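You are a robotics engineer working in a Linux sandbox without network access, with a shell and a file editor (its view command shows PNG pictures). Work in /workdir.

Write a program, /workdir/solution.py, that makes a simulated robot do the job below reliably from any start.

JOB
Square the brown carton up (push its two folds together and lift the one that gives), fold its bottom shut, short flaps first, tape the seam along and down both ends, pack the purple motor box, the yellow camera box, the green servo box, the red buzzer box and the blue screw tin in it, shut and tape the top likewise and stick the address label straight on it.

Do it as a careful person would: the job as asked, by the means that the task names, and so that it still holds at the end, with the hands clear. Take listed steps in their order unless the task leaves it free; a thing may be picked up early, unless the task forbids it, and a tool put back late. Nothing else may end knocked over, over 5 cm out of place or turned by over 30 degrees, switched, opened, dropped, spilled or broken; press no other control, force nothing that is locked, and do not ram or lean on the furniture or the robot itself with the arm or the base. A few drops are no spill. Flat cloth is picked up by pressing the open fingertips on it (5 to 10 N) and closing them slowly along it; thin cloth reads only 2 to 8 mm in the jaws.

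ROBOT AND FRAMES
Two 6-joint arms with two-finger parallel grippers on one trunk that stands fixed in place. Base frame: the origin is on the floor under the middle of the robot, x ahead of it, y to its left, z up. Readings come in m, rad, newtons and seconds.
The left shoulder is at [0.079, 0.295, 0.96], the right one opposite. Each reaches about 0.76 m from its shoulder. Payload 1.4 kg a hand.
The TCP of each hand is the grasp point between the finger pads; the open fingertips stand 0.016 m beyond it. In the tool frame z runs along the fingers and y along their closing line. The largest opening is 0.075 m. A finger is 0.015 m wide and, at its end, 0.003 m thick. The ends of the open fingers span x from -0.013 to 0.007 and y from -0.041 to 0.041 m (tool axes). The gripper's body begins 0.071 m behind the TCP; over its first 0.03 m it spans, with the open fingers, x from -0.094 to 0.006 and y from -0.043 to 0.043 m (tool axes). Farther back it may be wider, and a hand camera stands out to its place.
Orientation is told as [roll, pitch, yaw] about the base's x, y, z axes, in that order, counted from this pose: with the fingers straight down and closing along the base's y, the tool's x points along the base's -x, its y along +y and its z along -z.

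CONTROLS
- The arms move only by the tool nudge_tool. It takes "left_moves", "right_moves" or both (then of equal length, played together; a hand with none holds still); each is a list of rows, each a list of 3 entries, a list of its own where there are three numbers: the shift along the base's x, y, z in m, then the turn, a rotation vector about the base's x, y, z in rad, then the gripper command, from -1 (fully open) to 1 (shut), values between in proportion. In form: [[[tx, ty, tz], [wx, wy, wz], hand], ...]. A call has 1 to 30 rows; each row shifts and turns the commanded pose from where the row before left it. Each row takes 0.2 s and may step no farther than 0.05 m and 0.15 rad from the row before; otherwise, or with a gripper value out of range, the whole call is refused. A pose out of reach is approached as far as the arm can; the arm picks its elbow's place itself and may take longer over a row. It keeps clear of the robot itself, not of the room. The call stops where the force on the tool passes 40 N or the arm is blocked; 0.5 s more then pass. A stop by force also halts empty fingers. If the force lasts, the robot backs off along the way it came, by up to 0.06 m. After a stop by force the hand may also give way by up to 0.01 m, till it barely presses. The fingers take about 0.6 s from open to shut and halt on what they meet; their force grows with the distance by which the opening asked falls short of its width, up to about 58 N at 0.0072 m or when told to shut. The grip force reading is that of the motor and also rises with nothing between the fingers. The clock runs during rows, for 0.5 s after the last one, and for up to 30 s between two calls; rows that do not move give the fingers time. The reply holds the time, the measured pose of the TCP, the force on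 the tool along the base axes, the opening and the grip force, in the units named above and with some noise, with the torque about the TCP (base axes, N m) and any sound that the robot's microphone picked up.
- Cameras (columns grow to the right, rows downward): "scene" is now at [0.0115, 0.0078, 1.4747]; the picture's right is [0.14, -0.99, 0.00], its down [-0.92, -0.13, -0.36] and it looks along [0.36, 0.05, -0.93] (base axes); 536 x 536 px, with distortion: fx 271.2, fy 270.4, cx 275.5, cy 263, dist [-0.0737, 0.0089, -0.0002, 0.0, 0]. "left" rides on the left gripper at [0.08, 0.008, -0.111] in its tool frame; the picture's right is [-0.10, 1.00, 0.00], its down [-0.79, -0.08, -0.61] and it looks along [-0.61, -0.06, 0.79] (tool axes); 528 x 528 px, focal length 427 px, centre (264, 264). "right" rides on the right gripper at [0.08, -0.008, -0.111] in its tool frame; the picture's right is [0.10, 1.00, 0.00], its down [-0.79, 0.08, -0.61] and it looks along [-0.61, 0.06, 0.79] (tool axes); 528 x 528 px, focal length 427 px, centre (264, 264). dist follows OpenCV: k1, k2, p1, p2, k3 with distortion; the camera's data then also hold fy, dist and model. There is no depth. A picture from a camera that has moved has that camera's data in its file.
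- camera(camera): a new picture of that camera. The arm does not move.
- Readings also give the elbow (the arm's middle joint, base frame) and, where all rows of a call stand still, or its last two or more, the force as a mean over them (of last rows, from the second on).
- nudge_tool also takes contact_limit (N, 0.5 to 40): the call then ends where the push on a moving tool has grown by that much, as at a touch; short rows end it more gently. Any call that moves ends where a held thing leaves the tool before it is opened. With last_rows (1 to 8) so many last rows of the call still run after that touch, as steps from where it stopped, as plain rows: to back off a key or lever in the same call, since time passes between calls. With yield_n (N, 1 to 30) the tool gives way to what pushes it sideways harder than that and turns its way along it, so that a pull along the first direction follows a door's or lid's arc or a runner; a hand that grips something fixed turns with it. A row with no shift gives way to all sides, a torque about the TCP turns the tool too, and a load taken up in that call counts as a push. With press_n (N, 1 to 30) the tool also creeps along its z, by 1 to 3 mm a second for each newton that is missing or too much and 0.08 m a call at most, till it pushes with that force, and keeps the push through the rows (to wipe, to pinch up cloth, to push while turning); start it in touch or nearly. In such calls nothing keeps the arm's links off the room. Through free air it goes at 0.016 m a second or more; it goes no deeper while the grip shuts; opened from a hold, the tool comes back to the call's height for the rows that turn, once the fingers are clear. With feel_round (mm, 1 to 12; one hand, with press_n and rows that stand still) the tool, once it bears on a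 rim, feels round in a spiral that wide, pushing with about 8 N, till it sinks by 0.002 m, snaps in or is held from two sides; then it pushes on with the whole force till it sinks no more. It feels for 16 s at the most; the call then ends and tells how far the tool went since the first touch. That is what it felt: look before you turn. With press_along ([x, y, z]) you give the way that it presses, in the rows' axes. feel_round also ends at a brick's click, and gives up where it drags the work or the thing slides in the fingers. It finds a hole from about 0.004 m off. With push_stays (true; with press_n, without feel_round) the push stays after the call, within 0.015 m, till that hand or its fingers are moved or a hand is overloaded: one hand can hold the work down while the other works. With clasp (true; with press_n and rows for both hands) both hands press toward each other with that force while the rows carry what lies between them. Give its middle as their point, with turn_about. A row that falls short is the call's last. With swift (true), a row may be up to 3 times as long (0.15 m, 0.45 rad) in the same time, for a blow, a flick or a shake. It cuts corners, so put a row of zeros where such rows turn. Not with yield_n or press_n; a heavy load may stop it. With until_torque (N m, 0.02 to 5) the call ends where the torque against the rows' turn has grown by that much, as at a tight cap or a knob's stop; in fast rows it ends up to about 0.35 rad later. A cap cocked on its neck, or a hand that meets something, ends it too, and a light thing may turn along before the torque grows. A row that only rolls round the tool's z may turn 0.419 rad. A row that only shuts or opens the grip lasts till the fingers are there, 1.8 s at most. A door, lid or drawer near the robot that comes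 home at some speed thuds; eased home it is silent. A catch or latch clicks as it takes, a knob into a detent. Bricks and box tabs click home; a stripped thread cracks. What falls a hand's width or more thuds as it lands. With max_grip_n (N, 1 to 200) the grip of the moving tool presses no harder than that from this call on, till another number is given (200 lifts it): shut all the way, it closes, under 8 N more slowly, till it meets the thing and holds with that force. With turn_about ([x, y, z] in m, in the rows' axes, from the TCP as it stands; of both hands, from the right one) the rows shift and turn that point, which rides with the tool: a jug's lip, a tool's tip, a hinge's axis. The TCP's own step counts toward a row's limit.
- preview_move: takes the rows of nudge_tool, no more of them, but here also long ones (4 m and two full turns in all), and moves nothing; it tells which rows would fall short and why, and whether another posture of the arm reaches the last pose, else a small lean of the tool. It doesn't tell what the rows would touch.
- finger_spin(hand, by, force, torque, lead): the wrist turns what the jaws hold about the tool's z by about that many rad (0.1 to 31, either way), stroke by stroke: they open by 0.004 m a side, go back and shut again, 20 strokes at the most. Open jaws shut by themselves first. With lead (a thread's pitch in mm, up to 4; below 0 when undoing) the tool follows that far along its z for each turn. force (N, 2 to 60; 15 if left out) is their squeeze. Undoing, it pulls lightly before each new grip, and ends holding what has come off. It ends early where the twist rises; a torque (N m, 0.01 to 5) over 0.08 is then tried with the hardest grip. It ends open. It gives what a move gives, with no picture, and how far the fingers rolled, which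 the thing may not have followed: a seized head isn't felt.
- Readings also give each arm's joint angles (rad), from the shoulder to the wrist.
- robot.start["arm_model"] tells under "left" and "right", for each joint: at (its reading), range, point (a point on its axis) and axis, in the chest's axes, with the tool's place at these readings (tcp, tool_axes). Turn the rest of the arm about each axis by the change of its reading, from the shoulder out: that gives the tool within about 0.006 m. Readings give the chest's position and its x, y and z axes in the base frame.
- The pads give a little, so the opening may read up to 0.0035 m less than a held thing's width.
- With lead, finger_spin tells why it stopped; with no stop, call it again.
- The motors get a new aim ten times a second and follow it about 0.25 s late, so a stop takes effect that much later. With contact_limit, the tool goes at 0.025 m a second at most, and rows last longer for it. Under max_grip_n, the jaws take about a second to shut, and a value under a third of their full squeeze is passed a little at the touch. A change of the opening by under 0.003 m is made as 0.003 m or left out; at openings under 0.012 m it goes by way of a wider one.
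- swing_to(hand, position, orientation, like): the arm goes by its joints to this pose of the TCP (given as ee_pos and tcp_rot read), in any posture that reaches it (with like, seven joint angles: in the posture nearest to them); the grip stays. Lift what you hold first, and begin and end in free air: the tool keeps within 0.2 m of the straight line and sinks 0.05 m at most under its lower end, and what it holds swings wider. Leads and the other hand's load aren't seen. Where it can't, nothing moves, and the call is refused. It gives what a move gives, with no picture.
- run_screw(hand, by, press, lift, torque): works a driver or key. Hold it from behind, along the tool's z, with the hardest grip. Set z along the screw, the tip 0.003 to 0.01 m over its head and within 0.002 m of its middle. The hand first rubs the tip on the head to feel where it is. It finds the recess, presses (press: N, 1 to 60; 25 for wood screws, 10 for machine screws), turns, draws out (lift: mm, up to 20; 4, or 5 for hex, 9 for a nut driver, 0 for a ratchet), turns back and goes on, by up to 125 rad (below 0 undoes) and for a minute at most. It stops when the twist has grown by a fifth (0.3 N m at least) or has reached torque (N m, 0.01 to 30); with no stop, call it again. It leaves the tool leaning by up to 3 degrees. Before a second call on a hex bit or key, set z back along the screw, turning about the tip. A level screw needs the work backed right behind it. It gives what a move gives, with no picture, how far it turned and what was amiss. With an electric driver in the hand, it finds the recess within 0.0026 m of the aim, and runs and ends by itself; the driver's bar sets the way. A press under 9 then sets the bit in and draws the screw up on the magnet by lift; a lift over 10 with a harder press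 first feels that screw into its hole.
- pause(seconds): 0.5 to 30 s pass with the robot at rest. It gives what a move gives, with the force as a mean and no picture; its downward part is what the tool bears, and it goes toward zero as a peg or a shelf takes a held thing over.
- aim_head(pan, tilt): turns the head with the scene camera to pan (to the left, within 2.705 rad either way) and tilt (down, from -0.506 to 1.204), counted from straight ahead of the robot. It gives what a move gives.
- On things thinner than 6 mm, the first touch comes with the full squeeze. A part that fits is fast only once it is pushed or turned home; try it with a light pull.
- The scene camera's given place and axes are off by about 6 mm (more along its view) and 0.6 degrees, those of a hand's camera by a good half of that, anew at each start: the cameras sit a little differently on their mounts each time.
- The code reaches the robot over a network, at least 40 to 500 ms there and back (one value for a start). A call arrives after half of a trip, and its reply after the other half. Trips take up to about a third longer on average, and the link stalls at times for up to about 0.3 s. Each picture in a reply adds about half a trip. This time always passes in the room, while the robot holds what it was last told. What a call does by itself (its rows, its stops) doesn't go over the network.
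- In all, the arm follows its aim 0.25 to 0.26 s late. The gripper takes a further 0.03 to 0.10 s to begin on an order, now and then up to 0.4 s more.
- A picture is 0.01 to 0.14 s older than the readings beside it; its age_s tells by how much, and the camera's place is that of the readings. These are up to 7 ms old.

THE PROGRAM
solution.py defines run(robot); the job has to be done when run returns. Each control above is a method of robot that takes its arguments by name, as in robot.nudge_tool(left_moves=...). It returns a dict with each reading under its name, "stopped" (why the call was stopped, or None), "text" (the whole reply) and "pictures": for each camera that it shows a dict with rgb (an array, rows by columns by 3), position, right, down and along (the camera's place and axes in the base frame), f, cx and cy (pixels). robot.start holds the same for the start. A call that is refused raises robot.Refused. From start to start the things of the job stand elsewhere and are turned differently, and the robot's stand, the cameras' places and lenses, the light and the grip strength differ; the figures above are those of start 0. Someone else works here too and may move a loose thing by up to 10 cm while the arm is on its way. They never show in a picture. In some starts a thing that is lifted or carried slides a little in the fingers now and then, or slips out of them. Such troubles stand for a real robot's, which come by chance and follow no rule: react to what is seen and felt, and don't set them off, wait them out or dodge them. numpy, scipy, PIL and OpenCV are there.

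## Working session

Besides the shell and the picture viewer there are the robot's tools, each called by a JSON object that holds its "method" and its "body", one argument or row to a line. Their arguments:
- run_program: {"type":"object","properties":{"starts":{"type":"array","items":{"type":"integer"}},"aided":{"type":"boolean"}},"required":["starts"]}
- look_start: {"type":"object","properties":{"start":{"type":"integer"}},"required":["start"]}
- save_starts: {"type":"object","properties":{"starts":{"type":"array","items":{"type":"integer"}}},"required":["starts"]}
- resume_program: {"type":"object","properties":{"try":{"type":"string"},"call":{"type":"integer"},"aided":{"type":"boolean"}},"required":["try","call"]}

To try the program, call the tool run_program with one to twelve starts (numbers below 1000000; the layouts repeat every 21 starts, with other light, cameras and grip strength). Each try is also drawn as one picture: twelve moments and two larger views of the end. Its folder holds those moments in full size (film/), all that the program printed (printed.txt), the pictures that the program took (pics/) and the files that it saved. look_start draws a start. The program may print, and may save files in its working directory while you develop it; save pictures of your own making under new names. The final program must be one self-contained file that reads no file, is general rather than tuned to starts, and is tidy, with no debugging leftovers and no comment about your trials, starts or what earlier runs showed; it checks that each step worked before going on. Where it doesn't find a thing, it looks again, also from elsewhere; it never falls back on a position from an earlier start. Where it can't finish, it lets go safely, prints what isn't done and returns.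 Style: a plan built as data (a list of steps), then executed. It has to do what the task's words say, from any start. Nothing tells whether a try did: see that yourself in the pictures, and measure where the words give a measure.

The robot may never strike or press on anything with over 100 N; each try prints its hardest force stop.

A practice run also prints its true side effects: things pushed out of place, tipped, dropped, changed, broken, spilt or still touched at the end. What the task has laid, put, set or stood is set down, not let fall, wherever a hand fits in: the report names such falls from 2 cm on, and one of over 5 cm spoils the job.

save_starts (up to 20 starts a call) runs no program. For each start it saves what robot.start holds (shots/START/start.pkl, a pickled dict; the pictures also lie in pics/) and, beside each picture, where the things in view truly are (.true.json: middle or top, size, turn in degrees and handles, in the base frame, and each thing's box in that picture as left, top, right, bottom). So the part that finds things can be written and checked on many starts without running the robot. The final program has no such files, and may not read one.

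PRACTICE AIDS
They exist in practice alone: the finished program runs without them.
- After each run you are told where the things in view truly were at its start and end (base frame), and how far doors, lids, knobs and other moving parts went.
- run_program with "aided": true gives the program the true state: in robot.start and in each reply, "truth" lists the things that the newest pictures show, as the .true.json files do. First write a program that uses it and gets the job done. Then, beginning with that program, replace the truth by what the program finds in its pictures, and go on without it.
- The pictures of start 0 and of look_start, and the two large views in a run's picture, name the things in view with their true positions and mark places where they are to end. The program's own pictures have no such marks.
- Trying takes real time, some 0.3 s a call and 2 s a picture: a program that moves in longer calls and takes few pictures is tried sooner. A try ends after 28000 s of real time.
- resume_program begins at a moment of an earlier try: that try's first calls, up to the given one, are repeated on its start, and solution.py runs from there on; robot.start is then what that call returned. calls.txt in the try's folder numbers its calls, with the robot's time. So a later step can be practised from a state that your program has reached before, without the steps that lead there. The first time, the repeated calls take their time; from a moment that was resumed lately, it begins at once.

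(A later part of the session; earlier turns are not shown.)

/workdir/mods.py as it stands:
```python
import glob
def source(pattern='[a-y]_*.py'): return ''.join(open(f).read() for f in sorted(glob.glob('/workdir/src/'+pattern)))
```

```bash
cd /workdir; cat src/b_arms.py; cat src/y_plan.py; cat tail.py; cat x0.py; cat build.py; ls runs | tail -8
```

```text
# ---------------------------------------------------------------------------------------------------------------------
# The arms: kinematics with their errors, a ball model for clearances, and routes
# ---------------------------------------------------------------------------------------------------------------------

DOWN = np.diag([-1.0, 1.0, -1.0])
FLANGE = np.array([[0, 0, 1.0], [0, 1, 0], [-1, 0, 0]])
JOINT_LOW = vec(-2.583, -1.536, 0.035, -1.536, 0.035, -2.059)
JOINT_HIGH = vec(3.019, 2.059, 3.054, 1.536, 3.107, 2.059)
JOINT_LEVER = vec(0.45, 0.4, 0.35, 0.25, 0.2, 0.12)
JOINT_GIVE = 1 / vec(400, 700, 340, 11, 11.5, 12)       # rad per N m that a joint trails its command
JOINT_SAG = vec(0, 0.75, 0.6, 7, 6, 0) / 1000           # rad per N m that the readings do not show
JOINT_PLAY = vec(0, 0, 0, 2.2, 2.2, 0) / 1000
UPPER_ARM, FOREARM, FOREARM_BEND = 0.264, np.hypot(0.245, 0.06), np.arctan2(0.06, 0.245)
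LINK_WEIGHTS = 9.81 * vec(1.2, 0.9, 0.4, 0.4, 0.7)
OPEN = 0.075
TIP = vec(-0.003, 0, 0.016)                             # the middle of the fingers' end
CORNER = vec(0.006, 0, 0.016)                           # its corner on the camera's side


def hand_balls(opening):
    """Rows of (x, y, z, radius) in the tool frame."""
    balls = []
    profile = ((0.012, -0.009, 0.003), (0, -0.018, 0.005), (-0.015, -0.032, 0.007), (-0.03, -0.046, 0.008),
               (-0.045, -0.062, 0.009), (-0.062, -0.083, 0.011))
    for side, (z, back, r) in itertools.product((-1, 1), profile):
        for x in np.linspace(back, 0.006 - r, 2 + int(-back / 0.025)):
            balls.append((x, side * (opening / 2 + 0.9 * r), z, r + 0.001))
    balls += [(x, y, -0.086, 0.016) for x in (-0.079, -0.044, -0.009) for y in (-0.028, 0, 0.028)]
    balls += [(-0.044, 0, z, 0.031) for z in (-0.12, -0.15, -0.18)]
    balls += [(x, 0, -0.128, 0.007) for x in (0, 0.02, 0.04, 0.06)]
    balls += [(x, y, z, 0.017) for x, z in ((0.08, -0.128), (0.096, -0.116)) for y in (-0.01, 0.01)]
    return np.array(balls)


class Arm:
    """One arm. Its errors are: shift and turn of its foot, joint offsets, extra sag, and its camera's mount."""

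    USUAL_ERRORS = np.r_[4, 1, -2, 0, -8, np.zeros(19)] / 1000
    ERROR_SPREAD = vec(10, 3, 3, 4, 8, 4, 10, 10, 10, 35, 25, 40, 0.01, 0.5, 1, 2, 3, 0.01, 2, 2, 5, 5, 5, 5) / 1000

    def __init__(self, name):
        self.name, self.side = name, SIDE[name]
        self.home = vec(0.06, 0.3 * self.side, 0.96)
        self.payload = (0.0, np.zeros(3))               # weight in N and its place in the tool frame
        self.set_errors(np.zeros(24))

    def set_errors(self, errors):
        self.errors = errors
        self.foot, self.stand = self.home + errors[:3], spin(errors[3:6])
        self.offsets, self.sag, self.mount = errors[6:12], JOINT_SAG + errors[12:18], errors[18:]

    def joints(self, p, R):
        """Joint angles for a pose; NaN where it is out of reach."""
        p, R = (p - self.foot) @ self.stand, self.stand.T @ R
        wrist = p - 0.1663 * R[..., 2] - 0.044 * R[..., 0]
        azimuth = np.arctan2(wrist[..., 1], wrist[..., 0])
        M = axial(2, -azimuth) @ R @ FLANGE.T
        pitch, roll = np.arctan2(-M[..., 2, 0], M[..., 0, 0]), np.arctan2(-M[..., 1, 2], M[..., 1, 1])
        yaw = np.arcsin(np.clip(M[..., 1, 0], -1, 1))
        r = norm(wrist[..., :2]) - 0.02 - 0.074 * np.cos(pitch)
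        z = wrist[..., 2] + 0.074 * np.sin(pitch)
        c = (r * r + z * z - UPPER_ARM ** 2 - FOREARM ** 2) / (2 * UPPER_ARM * FOREARM)
        bend = np.arccos(np.where(np.abs(c) <= 1, c, np.nan))
        lift = np.arctan2(r, z) - np.arctan2(FOREARM * np.sin(bend), UPPER_ARM + FOREARM * np.cos(bend))
        elbow = bend + FOREARM_BEND
        return np.stack([-self.side * azimuth, lift, elbow, pitch - lift - elbow + np.pi / 2,
                         np.pi / 2 + self.side * yaw, -self.side * roll], -1)

    def chain(self, q):
        """A point on each joint axis, the axes, and the tool's pose."""
        s = self.side
        R1 = self.stand @ axial(2, -s * q[..., 0])
        R2 = R1 @ axial(1, q[..., 1])
        R3 = R2 @ axial(1, q[..., 2] - np.pi / 2)
        R4 = R3 @ axial(1, q[..., 3])
        R6 = R4 @ axial(2, s * (q[..., 4] - np.pi / 2)) @ axial(0, -s * q[..., 5])
        shoulder = self.foot + 0.02 * R1[..., 0]
        elbow = shoulder + UPPER_ARM * R2[..., 2]
        wrist = elbow + R3 @ vec(0.245, 0, 0.06)
        knuckle = wrist + 0.074 * R4[..., 0]
        points = np.stack([0 * shoulder + self.foot, shoulder, elbow, wrist, knuckle, knuckle], -2)
        axes = np.stack([-s * R1[..., 2], R1[..., 1], R1[..., 1], R1[..., 1], s * R4[..., 2], -s * R6[..., 0]], -2)
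        return points, axes, knuckle + R6 @ vec(0.1663, 0, -0.044), R6 @ FLANGE

    def pose(self, q):
        return self.chain(q)[2:]

    @staticmethod
    def margin(q):
        """How far (rad) a posture is from the nearest joint limit or from the stretched elbow."""
        room = np.minimum(np.minimum(q - JOINT_LOW, JOINT_HIGH - q).min(-1), q[..., 2] - FOREARM_BEND - 0.2)
        return np.nan_to_num(room, nan=-9.0)

    def reach(self, pose):
        return self.margin(self.joints(*pose[:2]))

    def torques(self, q, spot, force):
        """Joint torques from a force on a spot of the tool."""
        points, axes, p, R = self.chain(q)
        return (np.cross(p + R @ spot - points, force) * axes).sum(-1)

    def slack(self, q):
        """True joint angles minus their readings."""
        points, axes, p, R = self.chain(q)
        places = np.array([points[1:3].mean(0), points[2:4].mean(0), points[3], points[4],
                           p + R @ vec(-0.044, 0, -0.12), p + R @ self.payload[1]])
        weights = times(np.r_[LINK_WEIGHTS, self.payload[0]], -Z)
        moments = np.cross(places - points[:, None], weights)
        load = (np.einsum('jlk,jk->jl', moments, axes) * np.triu(np.ones((6, 6)), -1)).sum(1)
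        return self.offsets + self.sag * load + JOINT_PLAY * np.tanh(load / 0.05)

    def carried(self, pose, q, change):
        """Where a pose that rides with the tool goes when the joints change."""
        (p0, R0), (p1, R1) = self.pose(q), self.pose(q + change)
        D = R1 @ R0.T
        return p1 + D @ (pose[0] - p0), D @ pose[1]

    def true_pose(self, reading, q, noise=0.0):
        placed = self.foot + self.stand @ (reading[0] - self.home), self.stand @ reading[1]
        return self.carried(placed, q, self.slack(q) + noise)

    def reading_for(self, pose, q):
        p, R = self.carried(pose, q, -self.slack(q))
        return self.home + (p - self.foot) @ self.stand, self.stand.T @ R

    def pressing(self, pose, force, spot=TIP):
        """The command under which the tool rests at a pose while the world pushes a spot of it with a force."""
        q = self.joints(*pose[:2])
        require(np.isfinite(q).all(), 'a pose is out of reach')
        return self.pose(q - JOINT_GIVE * self.torques(q, spot, force)) + tuple(pose[2:])

    def balls(self, q, hand):
        """Centres and radii of balls that cover the arm and the given balls of the hand."""
        points, axes, p, R = self.chain(q)
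        shoulder, elbow, wrist, knuckle = (points[..., i, :] for i in range(1, 5))
        crook = elbow + 0.052 * (wrist - elbow) + 0.212 * np.cross(wrist - elbow, axes[..., 2, :])
        arm = [shoulder + (elbow - shoulder) * u for u in (0.4, 0.7, 1)]
        arm += [crook + (wrist - crook) * u for u in np.linspace(0, 1, 5)]
        arm += [knuckle, knuckle + 0.055 * self.side * axes[..., 4, :]]
        centres = np.concatenate([np.stack(arm, -2), p[..., None, :] + hand[:, :3] @ np.swapaxes(R, -1, -2)], -2)
        return centres, np.r_[[0.042] * 3, [0.036] * 7, hand[:, 3]]

    def hide_in(self, picture, q, opening):
        """Marks the part of a picture that the arm covers."""
        hand = hand_balls(opening)
        centres, radii = self.balls(q, hand)
        x, y, z = np.pad(hand[:, :3], ((10, 0), (0, 0)), constant_values=np.nan).T
        parts = [(z > -0.07) & (y > 0), (z > -0.07) & (y < 0), (z < -0.05) & (z > -0.1)]
        if picture.name != self.name:
            parts += [slice(0, 3), slice(2, 4), slice(3, 8), slice(7, 10), (z < -0.07) & (x < 0),
                      (z < -0.1) & (x >= 0), np.r_[8, 9, np.flatnonzero(z < -0.14)]]
        for part in parts:
            picture.hide(centres[part], radii[part] + (0.003 if picture.name == self.name else 0.007))

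    def gaps(self, q, hand, boxes, other=None):
        """Clearance from each box and, last, from the balls of the other arm."""
        centres, radii = self.balls(q, hand)
        gaps = box_gaps(centres, radii, boxes)
        if other is None:
            return gaps
        return np.concatenate([gaps, ball_gap(centres, radii, *other)[..., None] - 0.015], -1)

    def route(self, start, goal, hand, boxes, other):
        """Postures that lead from start to goal past all obstacles (two random trees, then short cuts). What is close
        at either end is left behind as steeply as can be."""
        ends, rng, steepness = np.array([start, goal]), np.random.default_rng(0), 0.25
        close = self.gaps(ends, hand, boxes, other) - 0.004

        def free(a, b):
            between = np.linspace(a, b, 2 + int(norm((a - b) * JOINT_LEVER) / 0.012))
            need = close + steepness * norm((between[:, None] - ends) * JOINT_LEVER)[..., None]
            return (self.gaps(between, hand, boxes, other) >= np.minimum(need.min(1), 0.03)).all()

        def grow(tree, target, stride):
            branch = tree[np.argmin(norm((np.array([b[-1] for b in tree]) - target) * JOINT_LEVER))]
            way = target - branch[-1]
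            end = branch[-1] + way * min(1, stride / max(norm(way * JOINT_LEVER), 1e-9))
            if free(branch[-1], end):
                tree.append(branch + [end])
                return True
            return False

        low = np.maximum(JOINT_LOW + 0.08, np.minimum(start, goal) - 0.7)
        high = np.minimum(JOINT_HIGH - 0.04, np.maximum(start, goal) + 0.7)
        low[2] = max(low[2], FOREARM_BEND + 0.25)
        if free(start, goal):
            return [start, goal]
        trees = [[start]], [[goal]]
        for i in range(4000):
            one, two, steepness = trees[i % 2], trees[1 - i % 2], max(0.25 - 0.05 * (i // 200), 0)
            if grow(one, rng.uniform(low, high), rng.choice([0.02, 0.05, 0.12])) and grow(two, one[-1][-1], 9):
                break
        else:
            raise Trouble(f'the {self.name} arm has no free way')
        path = trees[0][-1] + trees[1][-1][-2::-1]
        for _ in range(80):
            i, j = sorted(rng.integers(0, len(path) - 1, 2))
            a, b = (path[k] + (path[k + 1] - path[k]) * rng.random() for k in (i, j))
            if i < j and free(a, b):
                path = path[:i + 1] + [a, b] + path[j + 1:]
        i = 0
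        while i < len(path) - 2:
            if free(path[i], path[i + 2]):
                del path[i + 1]
            else:
                i += 1
        return path

    def poses_along(self, path, step):
        """Tool poses along a path of postures, close enough to follow it."""
        poses = []
        for a, b in zip(path, path[1:]):
            for count in itertools.count(2):
                p, R = self.pose(np.linspace(a, b, count))
                turns = unspin(R[1:] @ np.swapaxes(R[:-1], 1, 2))
                if norm(np.diff(p, axis=0)).max() <= step and norm(turns).max() <= 0.11:
                    break
            poses += list(zip(p[1:], R[1:]))
        return poses


# ---------------------------------------------------------------------------------------------------------------------
# The plan
# ---------------------------------------------------------------------------------------------------------------------

Step = namedtuple('Step', 'text action arguments', defaults=[()])

PLAN = [
    Step('find the things and calibrate the arms', get_ready),
    Step('square the carton up', square_up),
    Step('stand it bottom up', stand_up),
    Step('slide it in front of the robot', slide_to, [SHORT_FLAP_SPOT]),
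    Step("fold the bottom's short flaps", fold_bottom_short_flaps),
    Step('lay the tape gun ready', lay_gun_crosswise),
    Step('turn the carton for taping', slide_to, [TAPING_SPOT]),
    Step("fold the bottom's long flaps", fold_long_flaps),
    Step('tape the bottom', tape_seam),
    Step('turn the carton over', turn_over),
    Step('turn it for packing', slide_to, [PACKING_SPOT]),
    Step("bend the top's short flaps out", flare_short_flaps),
    *(Step(f'pack the {name}', pack, [name]) for name in SLOTS),
    Step("fold the top's short flaps", fold_top_short_flaps),
    Step('turn the carton for taping', slide_to, [TAPING_SPOT]),
    Step("fold the top's long flaps", fold_long_flaps),
    Step('tape the top', tape_seam),
    Step('stick the label on', stick_label),
    Step('put the tape gun back', put_gun_back),
    Step('take the hands clear', Cell.park),
]


def let_go_safely(cell):
    """Takes the hands up and away from the work, and sets down what they hold."""
    rig = cell.rig
    for hand in SIDE:
        if rig.width[hand] == 0 and rig.opening(hand) > 0.001 and not len(cell.load[hand]):
            rig.jaws(hand, 0.03)
        if not cell.parked(hand):
            rig.nudge(hand, 0.04 * Z, step=0.01)
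    try:
        for hand, held in list(cell.held.items()):
            set_down(cell, hand, held.way)
            cell.world.things[held.name] = held.item
        if cell.grip:
            cell.park('left')
            lay_gun(cell)
        cell.park()
    except Trouble as trouble:
        print(f'Letting go: {trouble}')


def carry_out(cell, step):
    """Does a step, making room and trying again where need be. Returns what went wrong in the end, if anything."""
    failures, pending = [], {}                          # pending: things to set aside, with the space to keep out of
    for _ in range(16):
        try:
            for name in reversed(list(pending)):
                cell.look(name)
                if not set_aside(cell, name, pending[name]):
                    cell.stuck.add(name)
                del pending[name]
            step.action(cell, *step.arguments)
            cell.stuck.clear()
            return None
        except InTheWay as trouble:
            further = {name: joined(trouble.swept, *pending.values()) for name in trouble.names if name not in pending}
            if not further:
                cell.stuck.add(pending.popitem()[0])
            pending.update(further)
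        except Trouble as trouble:
            print(f'{step.text}: {trouble}')
            failures += [trouble] * (not isinstance(trouble, Moved))
            let_go_safely(cell)
            if len(failures) == 4:
                break
    return str(failures[-1] if failures else 'there is no room')


def run(robot):
    cell = Cell(robot)
    for index, step in enumerate(PLAN):
        if reason := carry_out(cell, step):
            print(f'Stopped, because {reason}. Not done: ' + '; '.join(step.text for step in PLAN[index:]))
            return
    print('The carton is packed, taped and labelled.')


# ===== development tail (not part of the final program) =====
import pickle, sys, time, traceback
np.set_printoptions(precision=3, suppress=True, linewidth=200)
class Proxy:
    def __init__(s, robot): s.robot, s.start, s.n, s.truth, s.log = robot, robot.start, 0, {}, open('log.txt', 'w'); s.note(robot.start)
    def note(s, r):
        if r.get('truth') and r.get('pictures'): s.last = r['truth']; s.truth.update({t['name']: t for t in r['truth']})
    def tip(s, h, r):
        if not CELL[0]: return ''
        g = CELL[0].rig; g.reply.update(r); return ','.join(f'{v:.1f}' for v in (g.place_of(h) - Z * TABLE) * 1000)
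    def __getattr__(s, k):
        def f(**a):
            st = [f'{x.name}:{x.lineno}' for x in traceback.extract_stack()[:-1] if x.filename.endswith('solution.py') and x.name not in ('run', 'carry_out', 'call', 'move', '<lambda>', '<listcomp>', 'go', 'picture', 'pictures', 'nudge', 'jaws')][-2:]
            r = getattr(s.robot, k)(**a); s.n += 1; s.note(r)
            x = {q: v for q, v in r.items() if 'heard' in q or 'reach' in q}
            F = ' '.join(f"{h[0]}F{np.round(r[h+'_ft_force']).astype(int)} o{r[h+'_opening']*1000:.1f} {s.tip(h, r)}" for h in SIDE if h + '_moves' in a)
            print(s.n, f"{r.get('clock',0):.0f}", a.get('camera', k if k != 'nudge_tool' else len(a.get('left_moves') or a['right_moves'])), '/'.join(st), F, (r.get('stopped') or '')[:60], x or '', file=s.log, flush=True)
            if 'other arm' in str(x): print('   J', r['left_joint angles'], r['right_joint angles'], file=s.log)
            if (r.get('stopped') and 'contact_limit' not in a) or str(list(x.values())).replace('rip','').strip("[]', "): print('   !', s.n, st[-2:], (r.get('stopped') or '')[:70], str(list(x.values()))[:90] if x else '')
            return r
        return f
def carton_true(T):
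    A = []; B = []; W = {'front': (-Y * 0.0765, X), 'back': (Y * 0.0765, -X), 'left': (X * 0.112, Y), 'right': (-X * 0.112, -Y)}
    for t in T:
        n = t['name'].split()
        if n[0] != 'brown' or len(n) < 4 or n[2] not in W: continue
        c, ax = W[n[2]]
        if n[3] == 'wall': a = c; b = t['centre']; ax = -Z
        else: s = -1 if n[3] == 'bottom' else 1; a = c + Z * s * (0.045 if n[2] in ('front', 'back') else 0.042); b = t['pivot']; ax = -s * ax
        for k in (-0.06, 0.06): A.append(a + k * ax); B.append(np.array(b) + k * np.array(t['axis']))
    if len(A) < 4: return None
    A = np.array(A); B = np.array(B); R = Rotation.align_vectors(B - B.mean(0), A - A.mean(0))[0].as_matrix()
    return B.mean(0) - R @ A.mean(0), R
def tell(cell, look=False):
    P = cell.rig.robot; c = cell.world.things.get(CARTON)
    if look: cell.rig.call('camera', camera='scene')
    s = '' if not c else f'mine {c.place[0]:.3f},{c.place[1]:.3f},{c.place[2]:.0f} sk{c.skew:.0f} fl{c.flaps[1].round().astype(int)}'
    if P.truth:
        f = carton_true(P.last); t = P.truth['brown carton']
        if c and c.lying or not f: s += f" | true {t['centre'][:2]} {t['yaw']+180:.0f}"
        else: s += f" | true {f[0][0]:.3f},{f[0][1]:.3f},{f[0][2]:.3f},{bearing(f[1][:,0]):.0f} up{f[1][2,2]:.2f}"
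        s += ' ' + ' '.join(f"{''.join(w[0] for w in t['name'][13:].split()[:2]).upper()}{t['now']:.0f}" for t in sorted(P.last, key=lambda t: t['name'][-9:]) if 'now' in t and abs(t['now']) > 0.5)
    return s
class Loader(pickle.Unpickler):
    def find_class(s, m, n): return globals()[n] if n in globals() and isinstance(globals()[n], type) and m == __name__ else super().find_class(m, n)
class Saver(pickle.Pickler):
    def persistent_id(s, o): return 'robot' if isinstance(o, Proxy) else None
def save(cell, name):
    cell.rig.reply.pop('pictures', None)
    with open(f'{name}.pkl', 'wb') as f: Saver(f).dump((cell, cell.rig.robot.n, cell.rig.robot.truth))
_Trouble_init = Trouble.__init__
def _ti(s, *a):
    _Trouble_init(s, *a); print('   T', CELL[0].rig.robot.n, a[0][:70], [f'{x.name}:{x.lineno}' for x in traceback.extract_stack()[:-1] if x.filename.endswith('solution.py') and x.name not in ('run', 'carry_out', 'require', '__init__', 'best_of')][-3:])
Trouble.__init__ = _ti
CELL = [None]; FRESH_LAST = 99
def run(robot):
    P = Proxy(robot); sys.modules.setdefault(__name__, type(sys)(__name__)).__dict__.update(globals())
    resumed = robot.start['clock'] > 1; first, last = (FIRST, LAST) if resumed or not RESUME else (0, FRESH_LAST)
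    if resumed:
        L = Loader(open('/workdir/runs/' + RESUME + '.pkl', 'rb')); L.persistent_load = lambda i: P
        cell, P.n, P.truth = L.load(); cell.rig.reply.update(robot.start); P.last = list(P.truth.values())
    else: cell = Cell(P)
    CELL[0] = cell
    if 'before' in globals() and resumed: before(cell)
    for i, step in enumerate(PLAN):
        if not first <= i <= last: continue
        t0 = time.process_time(); why = carry_out(cell, step)
        print(f"[{i}] c{P.n} {cell.rig.reply['clock']:.0f}s cpu{time.process_time()-t0:.0f} {step.text[:22]}: {tell(cell)}", flush=True)
        if why: print('FAILED', why); save(cell, 'fail'); break
        save(cell, f's{i}')
    if 'after' in globals(): after(cell)
def _wrap_see(name):
    f=getattr(Cell,name)
    def g(s,*a,**k):
        DEPTH[0]+=1
        try: r=f(s,*a,**k)
        finally: DEPTH[0]-=1
        if not DEPTH[0]: n=s.rig.robot.n; print('   see',n,tell(s)); save(s,f'c{n}')
        return r
    setattr(Cell,name,g)
DEPTH=[0]; _wrap_see('see_carton'); _wrap_see('see_flap_pair')
"""build.py final | build.py FIRST LAST [RESUME] ; extra dev code in x.py"""
import sys,mods,os,re
s=mods.source(); a=sys.argv[1:]
if a[0]!='final':
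    s+=open('/workdir/tail.py').read()+f"FIRST,LAST,RESUME={a[0]},{a[1]},{a[2] if len(a)>2 else None!r}\n"+open('/workdir/x.py').read()
    if len(a)>2:
        d,n=a[2].split('/'); print([l[:40] for l in open(f'/workdir/runs/{d}/printed.txt') if l.startswith(f'[{n[1:]}]')])
open('/workdir/solution.py','w').write(s); compile(s,'s','exec')
094_start11
094_start13
094_start14
094_start4
095_start21
095_start25
095_start33
095_start40
```

```bash
cd /workdir; cat dv.py; cat pv.py
```

```text
"""dev helpers: exec the modules, load calibration data, draw overlays"""
import mods,pickle,time,os
exec(mods.source(os.environ.get('MODS','[a-y]_*.py')))
np.set_printoptions(precision=4,suppress=True,linewidth=170)
class Fake:
    def __init__(s): s.start=pickle.load(open('/workdir/shots/0/start.pkl','rb'))
def truth_of(D):
    T={}
    for d in D:
        for t in d[3]: T[t['name']]=t
    return T
def true_things(T):
    o={n:vec(*T[n]['centre'][:2],T[n]['yaw']) for n in SIZES if n in T}
    for k,n,d in((CARTON,'brown carton',180),(FEEDER,'address label',-90),(GUN,'red tape gun',0)):
        if n in T: o[k]=vec(*T[n]['centre'][:2],T[n]['yaw']+d)
    return o
def load(s):
    D=pickle.load(open(f'runs/085_start{s}/cal.pkl','rb')); g=Rig(Fake()); P=[]
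    for n,d,j,t in D[:-1]:
        p=g.placed(Picture(n,d,j.get(n)))
        for h,a in g.arms.items(): a.hide_in(p,j[h],OPEN)
        P.append(p)
    return g,P,true_things(truth_of(D))
def errs(w,o,align=False):
    K=[k for k in o if k in w.things]; A=np.array([w[k].place for k in K]); B=np.array([o[k] for k in K]); a=0; t=0
    if align:
        a0,b0=A[:,:2].mean(0),B[:,:2].mean(0); u,v=A[:,:2]-a0,B[:,:2]-b0; a=np.degrees(np.arctan2((u[:,0]*v[:,1]-u[:,1]*v[:,0]).sum(),(u*v).sum())); A=np.c_[u@yawed(a)[:2,:2].T+b0,A[:,2]+a]
    return ' '.join(f"{k.split()[0][:3]} {d[0]*1000:.0f},{d[1]*1000:.0f},{0 if k==TIN else wrap(d[2],360 if k not in SIZES else 180 if k in(RED,GREEN) else 90):.0f}" for k,d in zip(K,A-B))
def draw(solids,pic,crop=None,k=2):
    x,y,w=crop or (0,0,pic.rgb.shape[0]); im=np.clip(cv2.resize(pic.image[y:y+w,x:x+w,::-1]*(0.6+0.4*pic.clear[y:y+w,x:x+w,None]),None,fx=k,fy=k,interpolation=cv2.INTER_CUBIC)*235,0,255).astype(np.uint8).copy(); o=Outline(solids,pic)
    for p,u in zip(o.pixels,o.outer): cv2.circle(im,tuple(int(v) for v in ((p-(x,y)+0.5)*k-0.5).round()),1,(255,0,255) if u else (255,255,0),-1)
    return im
def sheet(ims,cols,size=None):
    if size: ims=[cv2.resize(i,(size,size*i.shape[0]//i.shape[1]),interpolation=cv2.INTER_AREA) for i in ims]
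    ims=ims+[ims[0]*0]*(-len(ims)%cols); cv2.imwrite('/workdir/v/a.png',np.vstack([np.hstack(ims[i:i+cols]) for i in range(0,len(ims),cols)]))
def layout(s):
    W=pickle.load(open('/workdir/v/worlds.pkl','rb'))[s]; mk={BENCH:Bench,BOARD:Board,CARTON:Carton,GUN:Gun,FEEDER:Feeder}
    return World({k:(mk[k]() if k in mk else Item(k)).changed(place=p) for k,p in W.items()})
def topview(w,tag='',marks=(),S=400):
    im=np.full((int(0.66*S),int(1.1*S),3),255,np.uint8); px=lambda P:np.round(np.c_[(0.55-P[:,1])*S,(0.86-P[:,0])*S]).astype(np.int32)
    C={'table':(200,230,200),'card':(120,160,200),'purple':(160,40,140),'yellow':(0,220,220),'green':(0,150,0),'red':(0,0,220),'blue':(220,60,0),'tape':(0,120,220),'white':(190,190,190),'dark':(0,0,0),None:(60,60,60)}
    for t in sorted(w.things.values(),key=lambda t:t.height):
        for so in t.solids(): h=cv2.convexHull(px(so.corners.reshape(-1,3))); cv2.fillConvexPoly(im,h,C[so.colour]); cv2.polylines(im,[h],True,(70,70,70),1)
    for x in(.3,.5,.7):
        for y in(-.3,0,.3): cv2.drawMarker(im,tuple(int(v) for v in px(np.array([[x,y]]))[0]),(255,0,255),0,6)
    for m in marks: cv2.circle(im,tuple(int(v) for v in px(np.array([m]))[0]),3,(0,0,0),-1)
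    cv2.putText(im,str(tag),(5,20),0,0.6,(0,0,0),2); return im
import sys
class _L(pickle.Unpickler):
    def find_class(s,m,n): return globals()[n] if n in globals() and isinstance(globals()[n],type) and not m.startswith(('numpy','builtins','scipy','copyreg')) else super().find_class(m,n)
    def persistent_load(s,i): return None
def ck(name): return _L(open('/workdir/runs/'+name+'.pkl','rb')).load()
import json,pv
def pic_at(run,call,cell):
    f=pv.files('/workdir/runs/'+run)[call]; d=json.load(open(f[:-4]+'.json')); d['rgb']=cv2.imread(f)[...,::-1].copy()
    return cell.rig.placed(Picture('scene',d,None))
def pics_at(run,calls,cell,opening=0.0):
    """pictures with the arms hidden as far as the hand pictures tell"""
    F=pv.files('/workdir/runs/'+run); P=[]; Q={}
    for c in calls:
        f=F[c]; d=json.load(open(f[:-4]+'.json')); d['rgb']=cv2.imread(f)[...,::-1].copy(); n=f[:-4].split('_')[-1]
        p=Picture(n,d,None)
        if n!='scene':
            e=cell.rig.eye[n]; R=p.R@e[1].T; p.joints=Q[n]=Arm(n).joints(p.p-R@e[0],R)
        P.append(cell.rig.placed(p))
    for p in P:
        for n,q in Q.items(): cell.rig.arms[n].hide_in(p,q+cell.rig.arms[n].slack(q),opening)
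    return P
"""pv.py [run] cols size call[:x,y,w] ... : montage of the pictures taken at these calls"""
import sys,glob,cv2,numpy as np,os
def files(d):
    C=[int(l.split()[0]) for l in open(d+'/log.txt') if l.split()[2] in('scene','left','right')]
    F=sorted([f for f in glob.glob(d+'/pics/*.png') if not os.path.basename(f).startswith('000_')],key=lambda f:int(os.path.basename(f).split('_')[0]))
    return dict(zip(C[::-1],F[::-1]))
if __name__=='__main__':
    a=sys.argv[1:]; d=sorted(glob.glob('/workdir/runs/*'))[-1]
    if '_' in a[0]: d='/workdir/runs/'+a.pop(0)
    cols,size=int(a[0]),int(a[1]); M=files(d); I=[]
    for t in a[2:]:
        c,*r=t.split(':'); im=cv2.imread(M[int(c)])
        if r: x,y,w=map(int,r[0].split(',')); im=im[y:y+w,x:x+w]
        im=cv2.resize(im,(size,size),interpolation=cv2.INTER_CUBIC); cv2.putText(im,c,(4,18),0,0.6,(255,255,255),2); I.append(im)
    I+=[I[0]*0]*(-len(I)%cols); cv2.imwrite('/workdir/v/a.png',np.vstack([np.hstack(I[i:i+cols]) for i in range(0,len(I),cols)]))
```

```bash
cd /workdir; cat runs/095_start21/see.txt | head -40; sed -n 56,275p runs/095_start21/log.txt | cut -c1-150 | awk 'NR<45 || NR>150'
```

```text
56 155 1 lift_fold:1582/hold_flap_down:1558 lF[-2  1  3] o0.0 356.2,98.9,6.4  
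57 157 5 lift_fold:1582/hold_flap_down:1560 lF[-3  3  5] o0.0 362.8,99.4,2.7  
58 160 10 lift_fold:1582/hold_flap_down:1561 lF[ 2 -1  7] o0.0 361.0,97.6,1.2  
59 161 4 lift_fold:1584/follow:541 rF[-2  0  1] o0.0 473.9,-154.7,14.5  
60 162 2 lift_fold:1584/follow:541 rF[-8 -7 11] o0.0 472.6,-149.6,1.6  
61 164 3 square_up:1696/lift_fold:1587 rF[-4  0  1] o0.0 474.6,-143.0,4.8 stopped in row 3 (right hand): the force on the tool passed  
62 165 4 square_up:1696/lift_fold:1597 rF[ 3  1 -2] o0.0 450.8,-164.3,40.0  
63 167 6 square_up:1696/lift_fold:1598 lF[ 1 -1 -3] o0.0 356.9,85.6,51.7  
64 169 4 let_go_safely:2693 lF[ 1  2 -3] o0.0 355.3,87.1,91.1  
65 171 4 let_go_safely:2693 rF[-1  1 -3] o0.0 449.0,-164.8,79.0  
66 175 18 park:1292/travel_both:1283 lF[ 1  0 -2] o0.0 356.4,416.9,307.8 rF[ 2 -1 -2] o0.0 339.3,-423.5,292.1  
67 0 scene square_up:1691/look:1343   
68 181 19 approach_carton:1385/travel_both:1283 lF[ 0 -1  2] o0.0 363.1,95.8,41.9 rF[ 0 -1  2] o0.0 480.6,-152.0,42.1  
69 0 scene approach_carton:1386/confirm:1367   
70 0 left approach_carton:1386/confirm:1367   
71 184 3 lift_fold:1582/hold_flap_down:1558 lF[-2  2  2] o0.0 363.6,96.8,17.1  
72 185 2 lift_fold:1582/hold_flap_down:1558 lF[0 1 3] o0.0 357.4,95.7,9.8  
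73 186 1 lift_fold:1582/hold_flap_down:1558 lF[-1 -1  3] o0.0 358.7,98.2,8.7  
74 187 1 lift_fold:1582/hold_flap_down:1558 lF[-2  1  2] o0.0 361.9,101.6,7.7  
75 188 1 lift_fold:1582/hold_flap_down:1558 lF[0 1 3] o0.0 364.4,101.4,7.3  
76 190 5 lift_fold:1582/hold_flap_down:1560 lF[-2  0  3] o0.0 371.8,101.7,3.8  
77 193 10 lift_fold:1582/hold_flap_down:1561 lF[0 0 3] o0.0 369.1,101.1,1.6  
78 194 4 lift_fold:1584/follow:541 rF[0 0 2] o0.0 481.0,-153.2,11.2  
79 195 2 lift_fold:1584/follow:541 rF[-12  -9  17] o0.0 479.8,-148.6,2.2  
80 197 4 square_up:1696/lift_fold:1587 rF[-1 -3  7] o0.0 479.5,-148.8,2.5 stopped in row 4 (right hand): the force on the tool passed  
81 199 5 square_up:1696/lift_fold:1597 rF[ 2  1 -3] o0.0 454.8,-149.1,45.6  
82 201 7 square_up:1696/lift_fold:1598 lF[ 1  1 -3] o0.0 377.0,83.4,64.6  
83 202 4 let_go_safely:2693 lF[ 1  1 -3] o0.0 375.9,84.2,103.4  
84 204 4 let_go_safely:2693 rF[ 1  0 -4] o0.0 453.2,-149.3,85.0  
85 208 18 park:1292/travel_both:1283 lF[ 0  0 -2] o0.0 367.3,414.0,317.1 rF[ 1  0 -2] o0.0 341.2,-416.2,293.6  
86 0 scene square_up:1691/look:1343   
87 214 13 pick:2051/travel:1272 rF[ 0 -1  2] o70.1 528.3,-175.3,69.8  
88 0 right pick:2052/confirm:1367   
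89 0 scene pick:2052/confirm:1367   
90 216 3 pick:2053/follow:541 rF[0 1 2] o70.1 525.5,-175.4,41.3  
91 218 3 pick:2053/follow:541 rF[-2 -1  2] o70.1 528.6,-175.9,9.0  
92 219 1 pick:2053/follow:541 rF[-2  1  1] o70.1 530.1,-176.3,9.4  
93 222 4 set_aside:2138/pick:2055 rF[-4 -1  0] o49.0 533.5,-176.6,11.6  
94 223 3 set_aside:2138/pick:2064 rF[ 0  0 -3] o49.0 532.9,-174.4,67.8  
95 225 8 set_down:2084/travel:1272 rF[-10  -1   0] o49.0 652.2,-196.0,71.6  
96 226 1 set_aside:2139/set_down:2087 rF[-9 -1  0] o49.0 651.8,-195.8,71.3  
97 228 3 set_aside:2139/set_down:2087 rF[0 1 2] o49.0 647.0,-198.5,30.5  
98 229 2 set_aside:2139/set_down:2087 rF[-10  -1   3] o49.0 650.9,-197.9,11.1  
99 231 4 set_aside:2139/set_down:2089 rF[-8 -2  2] o61.0 652.8,-196.9,11.2  
206 421 3 square_up:1696/lift_fold:1589 rF[ 1 -2 -3] o0.0 483.8,-89.3,130.8  
207 422 3 square_up:1696/lift_fold:1589 rF[-2 -2 -1] o0.0 482.7,-59.7,139.2  
208 424 3 square_up:1696/lift_fold:1589 rF[-3 -2  2] o0.0 483.2,-25.7,139.0  
209 425 3 square_up:1696/lift_fold:1589 rF[-1 -1  1] o0.0 481.7,5.9,121.9  
210 426 3 square_up:1696/lift_fold:1589 rF[-9 -4  1] o0.0 483.8,32.3,99.9  
211 439 pause square_up:1696/lift_fold:1592   
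212 443 14 square_up:1696/lift_fold:1597 rF[-1  1 -2] o0.0 491.6,-163.0,160.5  
213 445 8 square_up:1696/lift_fold:1598 lF[ 2 -1 -3] o0.0 402.9,81.3,61.4  
214 450 18 park:1292/travel_both:1283 lF[ 0  1 -2] o0.0 366.4,414.5,317.3 rF[4 0 2] o0.0 337.9,-414.7,293.2  
215 0 scene square_up:1691/look:1343   
216 458 23 pick:2051/travel:1272 rF[-2 -3  1] o62.3 303.3,-19.6,67.3  
217 0 right pick:2052/confirm:1367   
218 0 scene pick:2052/confirm:1367   
219 461 3 pick:2053/follow:541 rF[1 0 2] o62.3 304.3,-20.3,36.8  
220 462 2 pick:2053/follow:541 rF[0 0 2] o62.3 307.0,-22.1,8.8  
221 463 1 pick:2053/follow:541 rF[-1  0  3] o62.3 308.4,-20.7,6.9  
222 466 4 set_aside:2138/pick:2055 rF[ 0  1 -1] o41.6 308.3,-21.4,5.9  
223 468 3 set_aside:2138/pick:2064 rF[0 0 0] o26.7 306.2,-17.5,65.3 stopped in row 3 (right hand): the held thing left the tool; 
224 470 4 let_go_safely:2691 rF[0 0 0] o29.7 306.1,-17.4,65.3  
225 472 4 let_go_safely:2693 rF[ 0  1 -2] o29.7 307.7,-15.8,101.8  
226 477 21 park:1294/travel:1272 rF[ 0  0 -3] o29.7 342.6,-423.1,297.4  
227 0 scene look:1343   
228 484 21 pick:2051/travel:1272 rF[-3 -5  0] o61.7 305.9,-11.0,68.8  
229 0 right pick:2052/confirm:1367   
230 0 scene pick:2052/confirm:1367   
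231 486 3 pick:2053/follow:541 rF[-1 -2  1] o61.7 307.3,-10.5,41.0  
232 488 3 pick:2053/follow:541 rF[0 0 3] o61.7 308.4,-9.7,9.2  
233 489 1 pick:2053/follow:541 rF[-2 -2  1] o61.7 309.4,-9.1,7.5  
234 492 4 set_aside:2138/pick:2055 rF[1 2 3] o41.6 309.6,-9.0,6.2  
235 493 4 set_aside:2138/pick:2064 rF[ 2  0 -4] o41.6 309.5,-7.7,63.9  
236 496 7 set_down:2084/travel:1272 rF[ 2  1 -2] o41.6 290.2,-151.7,66.5  
237 496 1 set_aside:2139/set_down:2087 rF[ 1  2 -1] o41.6 290.3,-151.4,66.6  
238 498 3 set_aside:2139/set_down:2087 rF[-1  0  1] o41.6 292.7,-153.0,29.3  
239 499 2 set_aside:2139/set_down:2087 rF[0 0 2] o41.6 294.8,-153.3,10.0  
240 501 4 set_aside:2139/set_down:2089 rF[-2  0  2] o53.6 296.3,-152.8,9.6  
241 502 3 set_aside:2139/set_down:2091 rF[ 0 -1 -2] o53.6 299.3,-149.2,66.2  
242 507 21 park:1294/travel:1272 rF[1 0 0] o53.6 341.2,-421.8,296.1  
243 0 scene stand_up:1749/look:1343   
244 514 22 tip_over:1731/travel:1272 lF[-1  0  3] o49.6 411.8,75.3,198.9  
245 0 scene tip_over:1732/confirm:1367   
246 516 1 tip_over:1734/follow:541 lF[-1  1  2] o49.6 411.5,74.7,200.0  
247 518 4 tip_over:1734/follow:541 lF[-2  0  6] o49.1 433.8,87.6,169.6  
248 520 7 stand_up:1753/tip_over:1736 lF[ 2 -3 -4] o0.0 432.7,84.9,171.6  
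249 523 9 stand_up:1753/tip_over:1739 lF[ 2 -3 -3] o49.8 388.4,77.0,177.5  
250 524 4 let_go_safely:2693 lF[ 1  0 -3] o49.8 387.0,81.3,214.4  
251 530 21 park:1294/travel:1272 lF[-1  0 -2] o49.8 367.8,416.5,317.6  
252 0 scene stand_up:1749/look:1343   
253 537 21 tip_over:1731/travel:1272 lF[-1  0  2] o49.8 404.8,71.9,196.7  
254 0 scene tip_over:1732/confirm:1367   
255 538 1 tip_over:1734/follow:541 lF[-1  0  3] o49.8 405.1,71.7,198.1  
256 540 4 tip_over:1734/follow:541 lF[-3  2  6] o49.6 427.8,89.0,172.1  
257 542 7 stand_up:1753/tip_over:1736 lF[ 1  1 -3] o0.0 425.0,86.2,170.4  
258 545 9 stand_up:1753/tip_over:1739 lF[ 3 -2 -2] o49.6 383.2,75.5,177.0  
259 546 4 let_go_safely:2693 lF[ 1  1 -3] o49.7 381.6,78.6,213.6  
260 552 20 park:1294/travel:1272 lF[ 0  0 -2] o49.7 366.9,416.7,317.1  
261 0 scene stand_up:1749/look:1343   
262 558 21 tip_over:1731/travel:1272 lF[-1 -1  3] o49.7 395.7,73.4,198.5  
263 0 scene tip_over:1732/confirm:1367   
264 560 1 tip_over:1734/follow:541 lF[-1  4  2] o49.7 395.6,71.3,200.8  
265 562 4 tip_over:1734/follow:541 lF[-3 -1  7] o49.4 417.3,88.9,171.0  
266 564 7 stand_up:1753/tip_over:1736 lF[ 0  0 -4] o0.0 414.8,85.0,172.0  
267 567 9 stand_up:1753/tip_over:1739 lF[ 2 -2 -2] o49.8 370.1,75.3,176.1  
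268 568 4 let_go_safely:2693 lF[ 1  0 -3] o49.8 369.0,77.0,214.0  
269 574 20 park:1294/travel:1272 lF[ 0  0 -4] o49.8 366.7,416.0,316.1  cat: runs/095_start21/see.txt: No such file or directory
```

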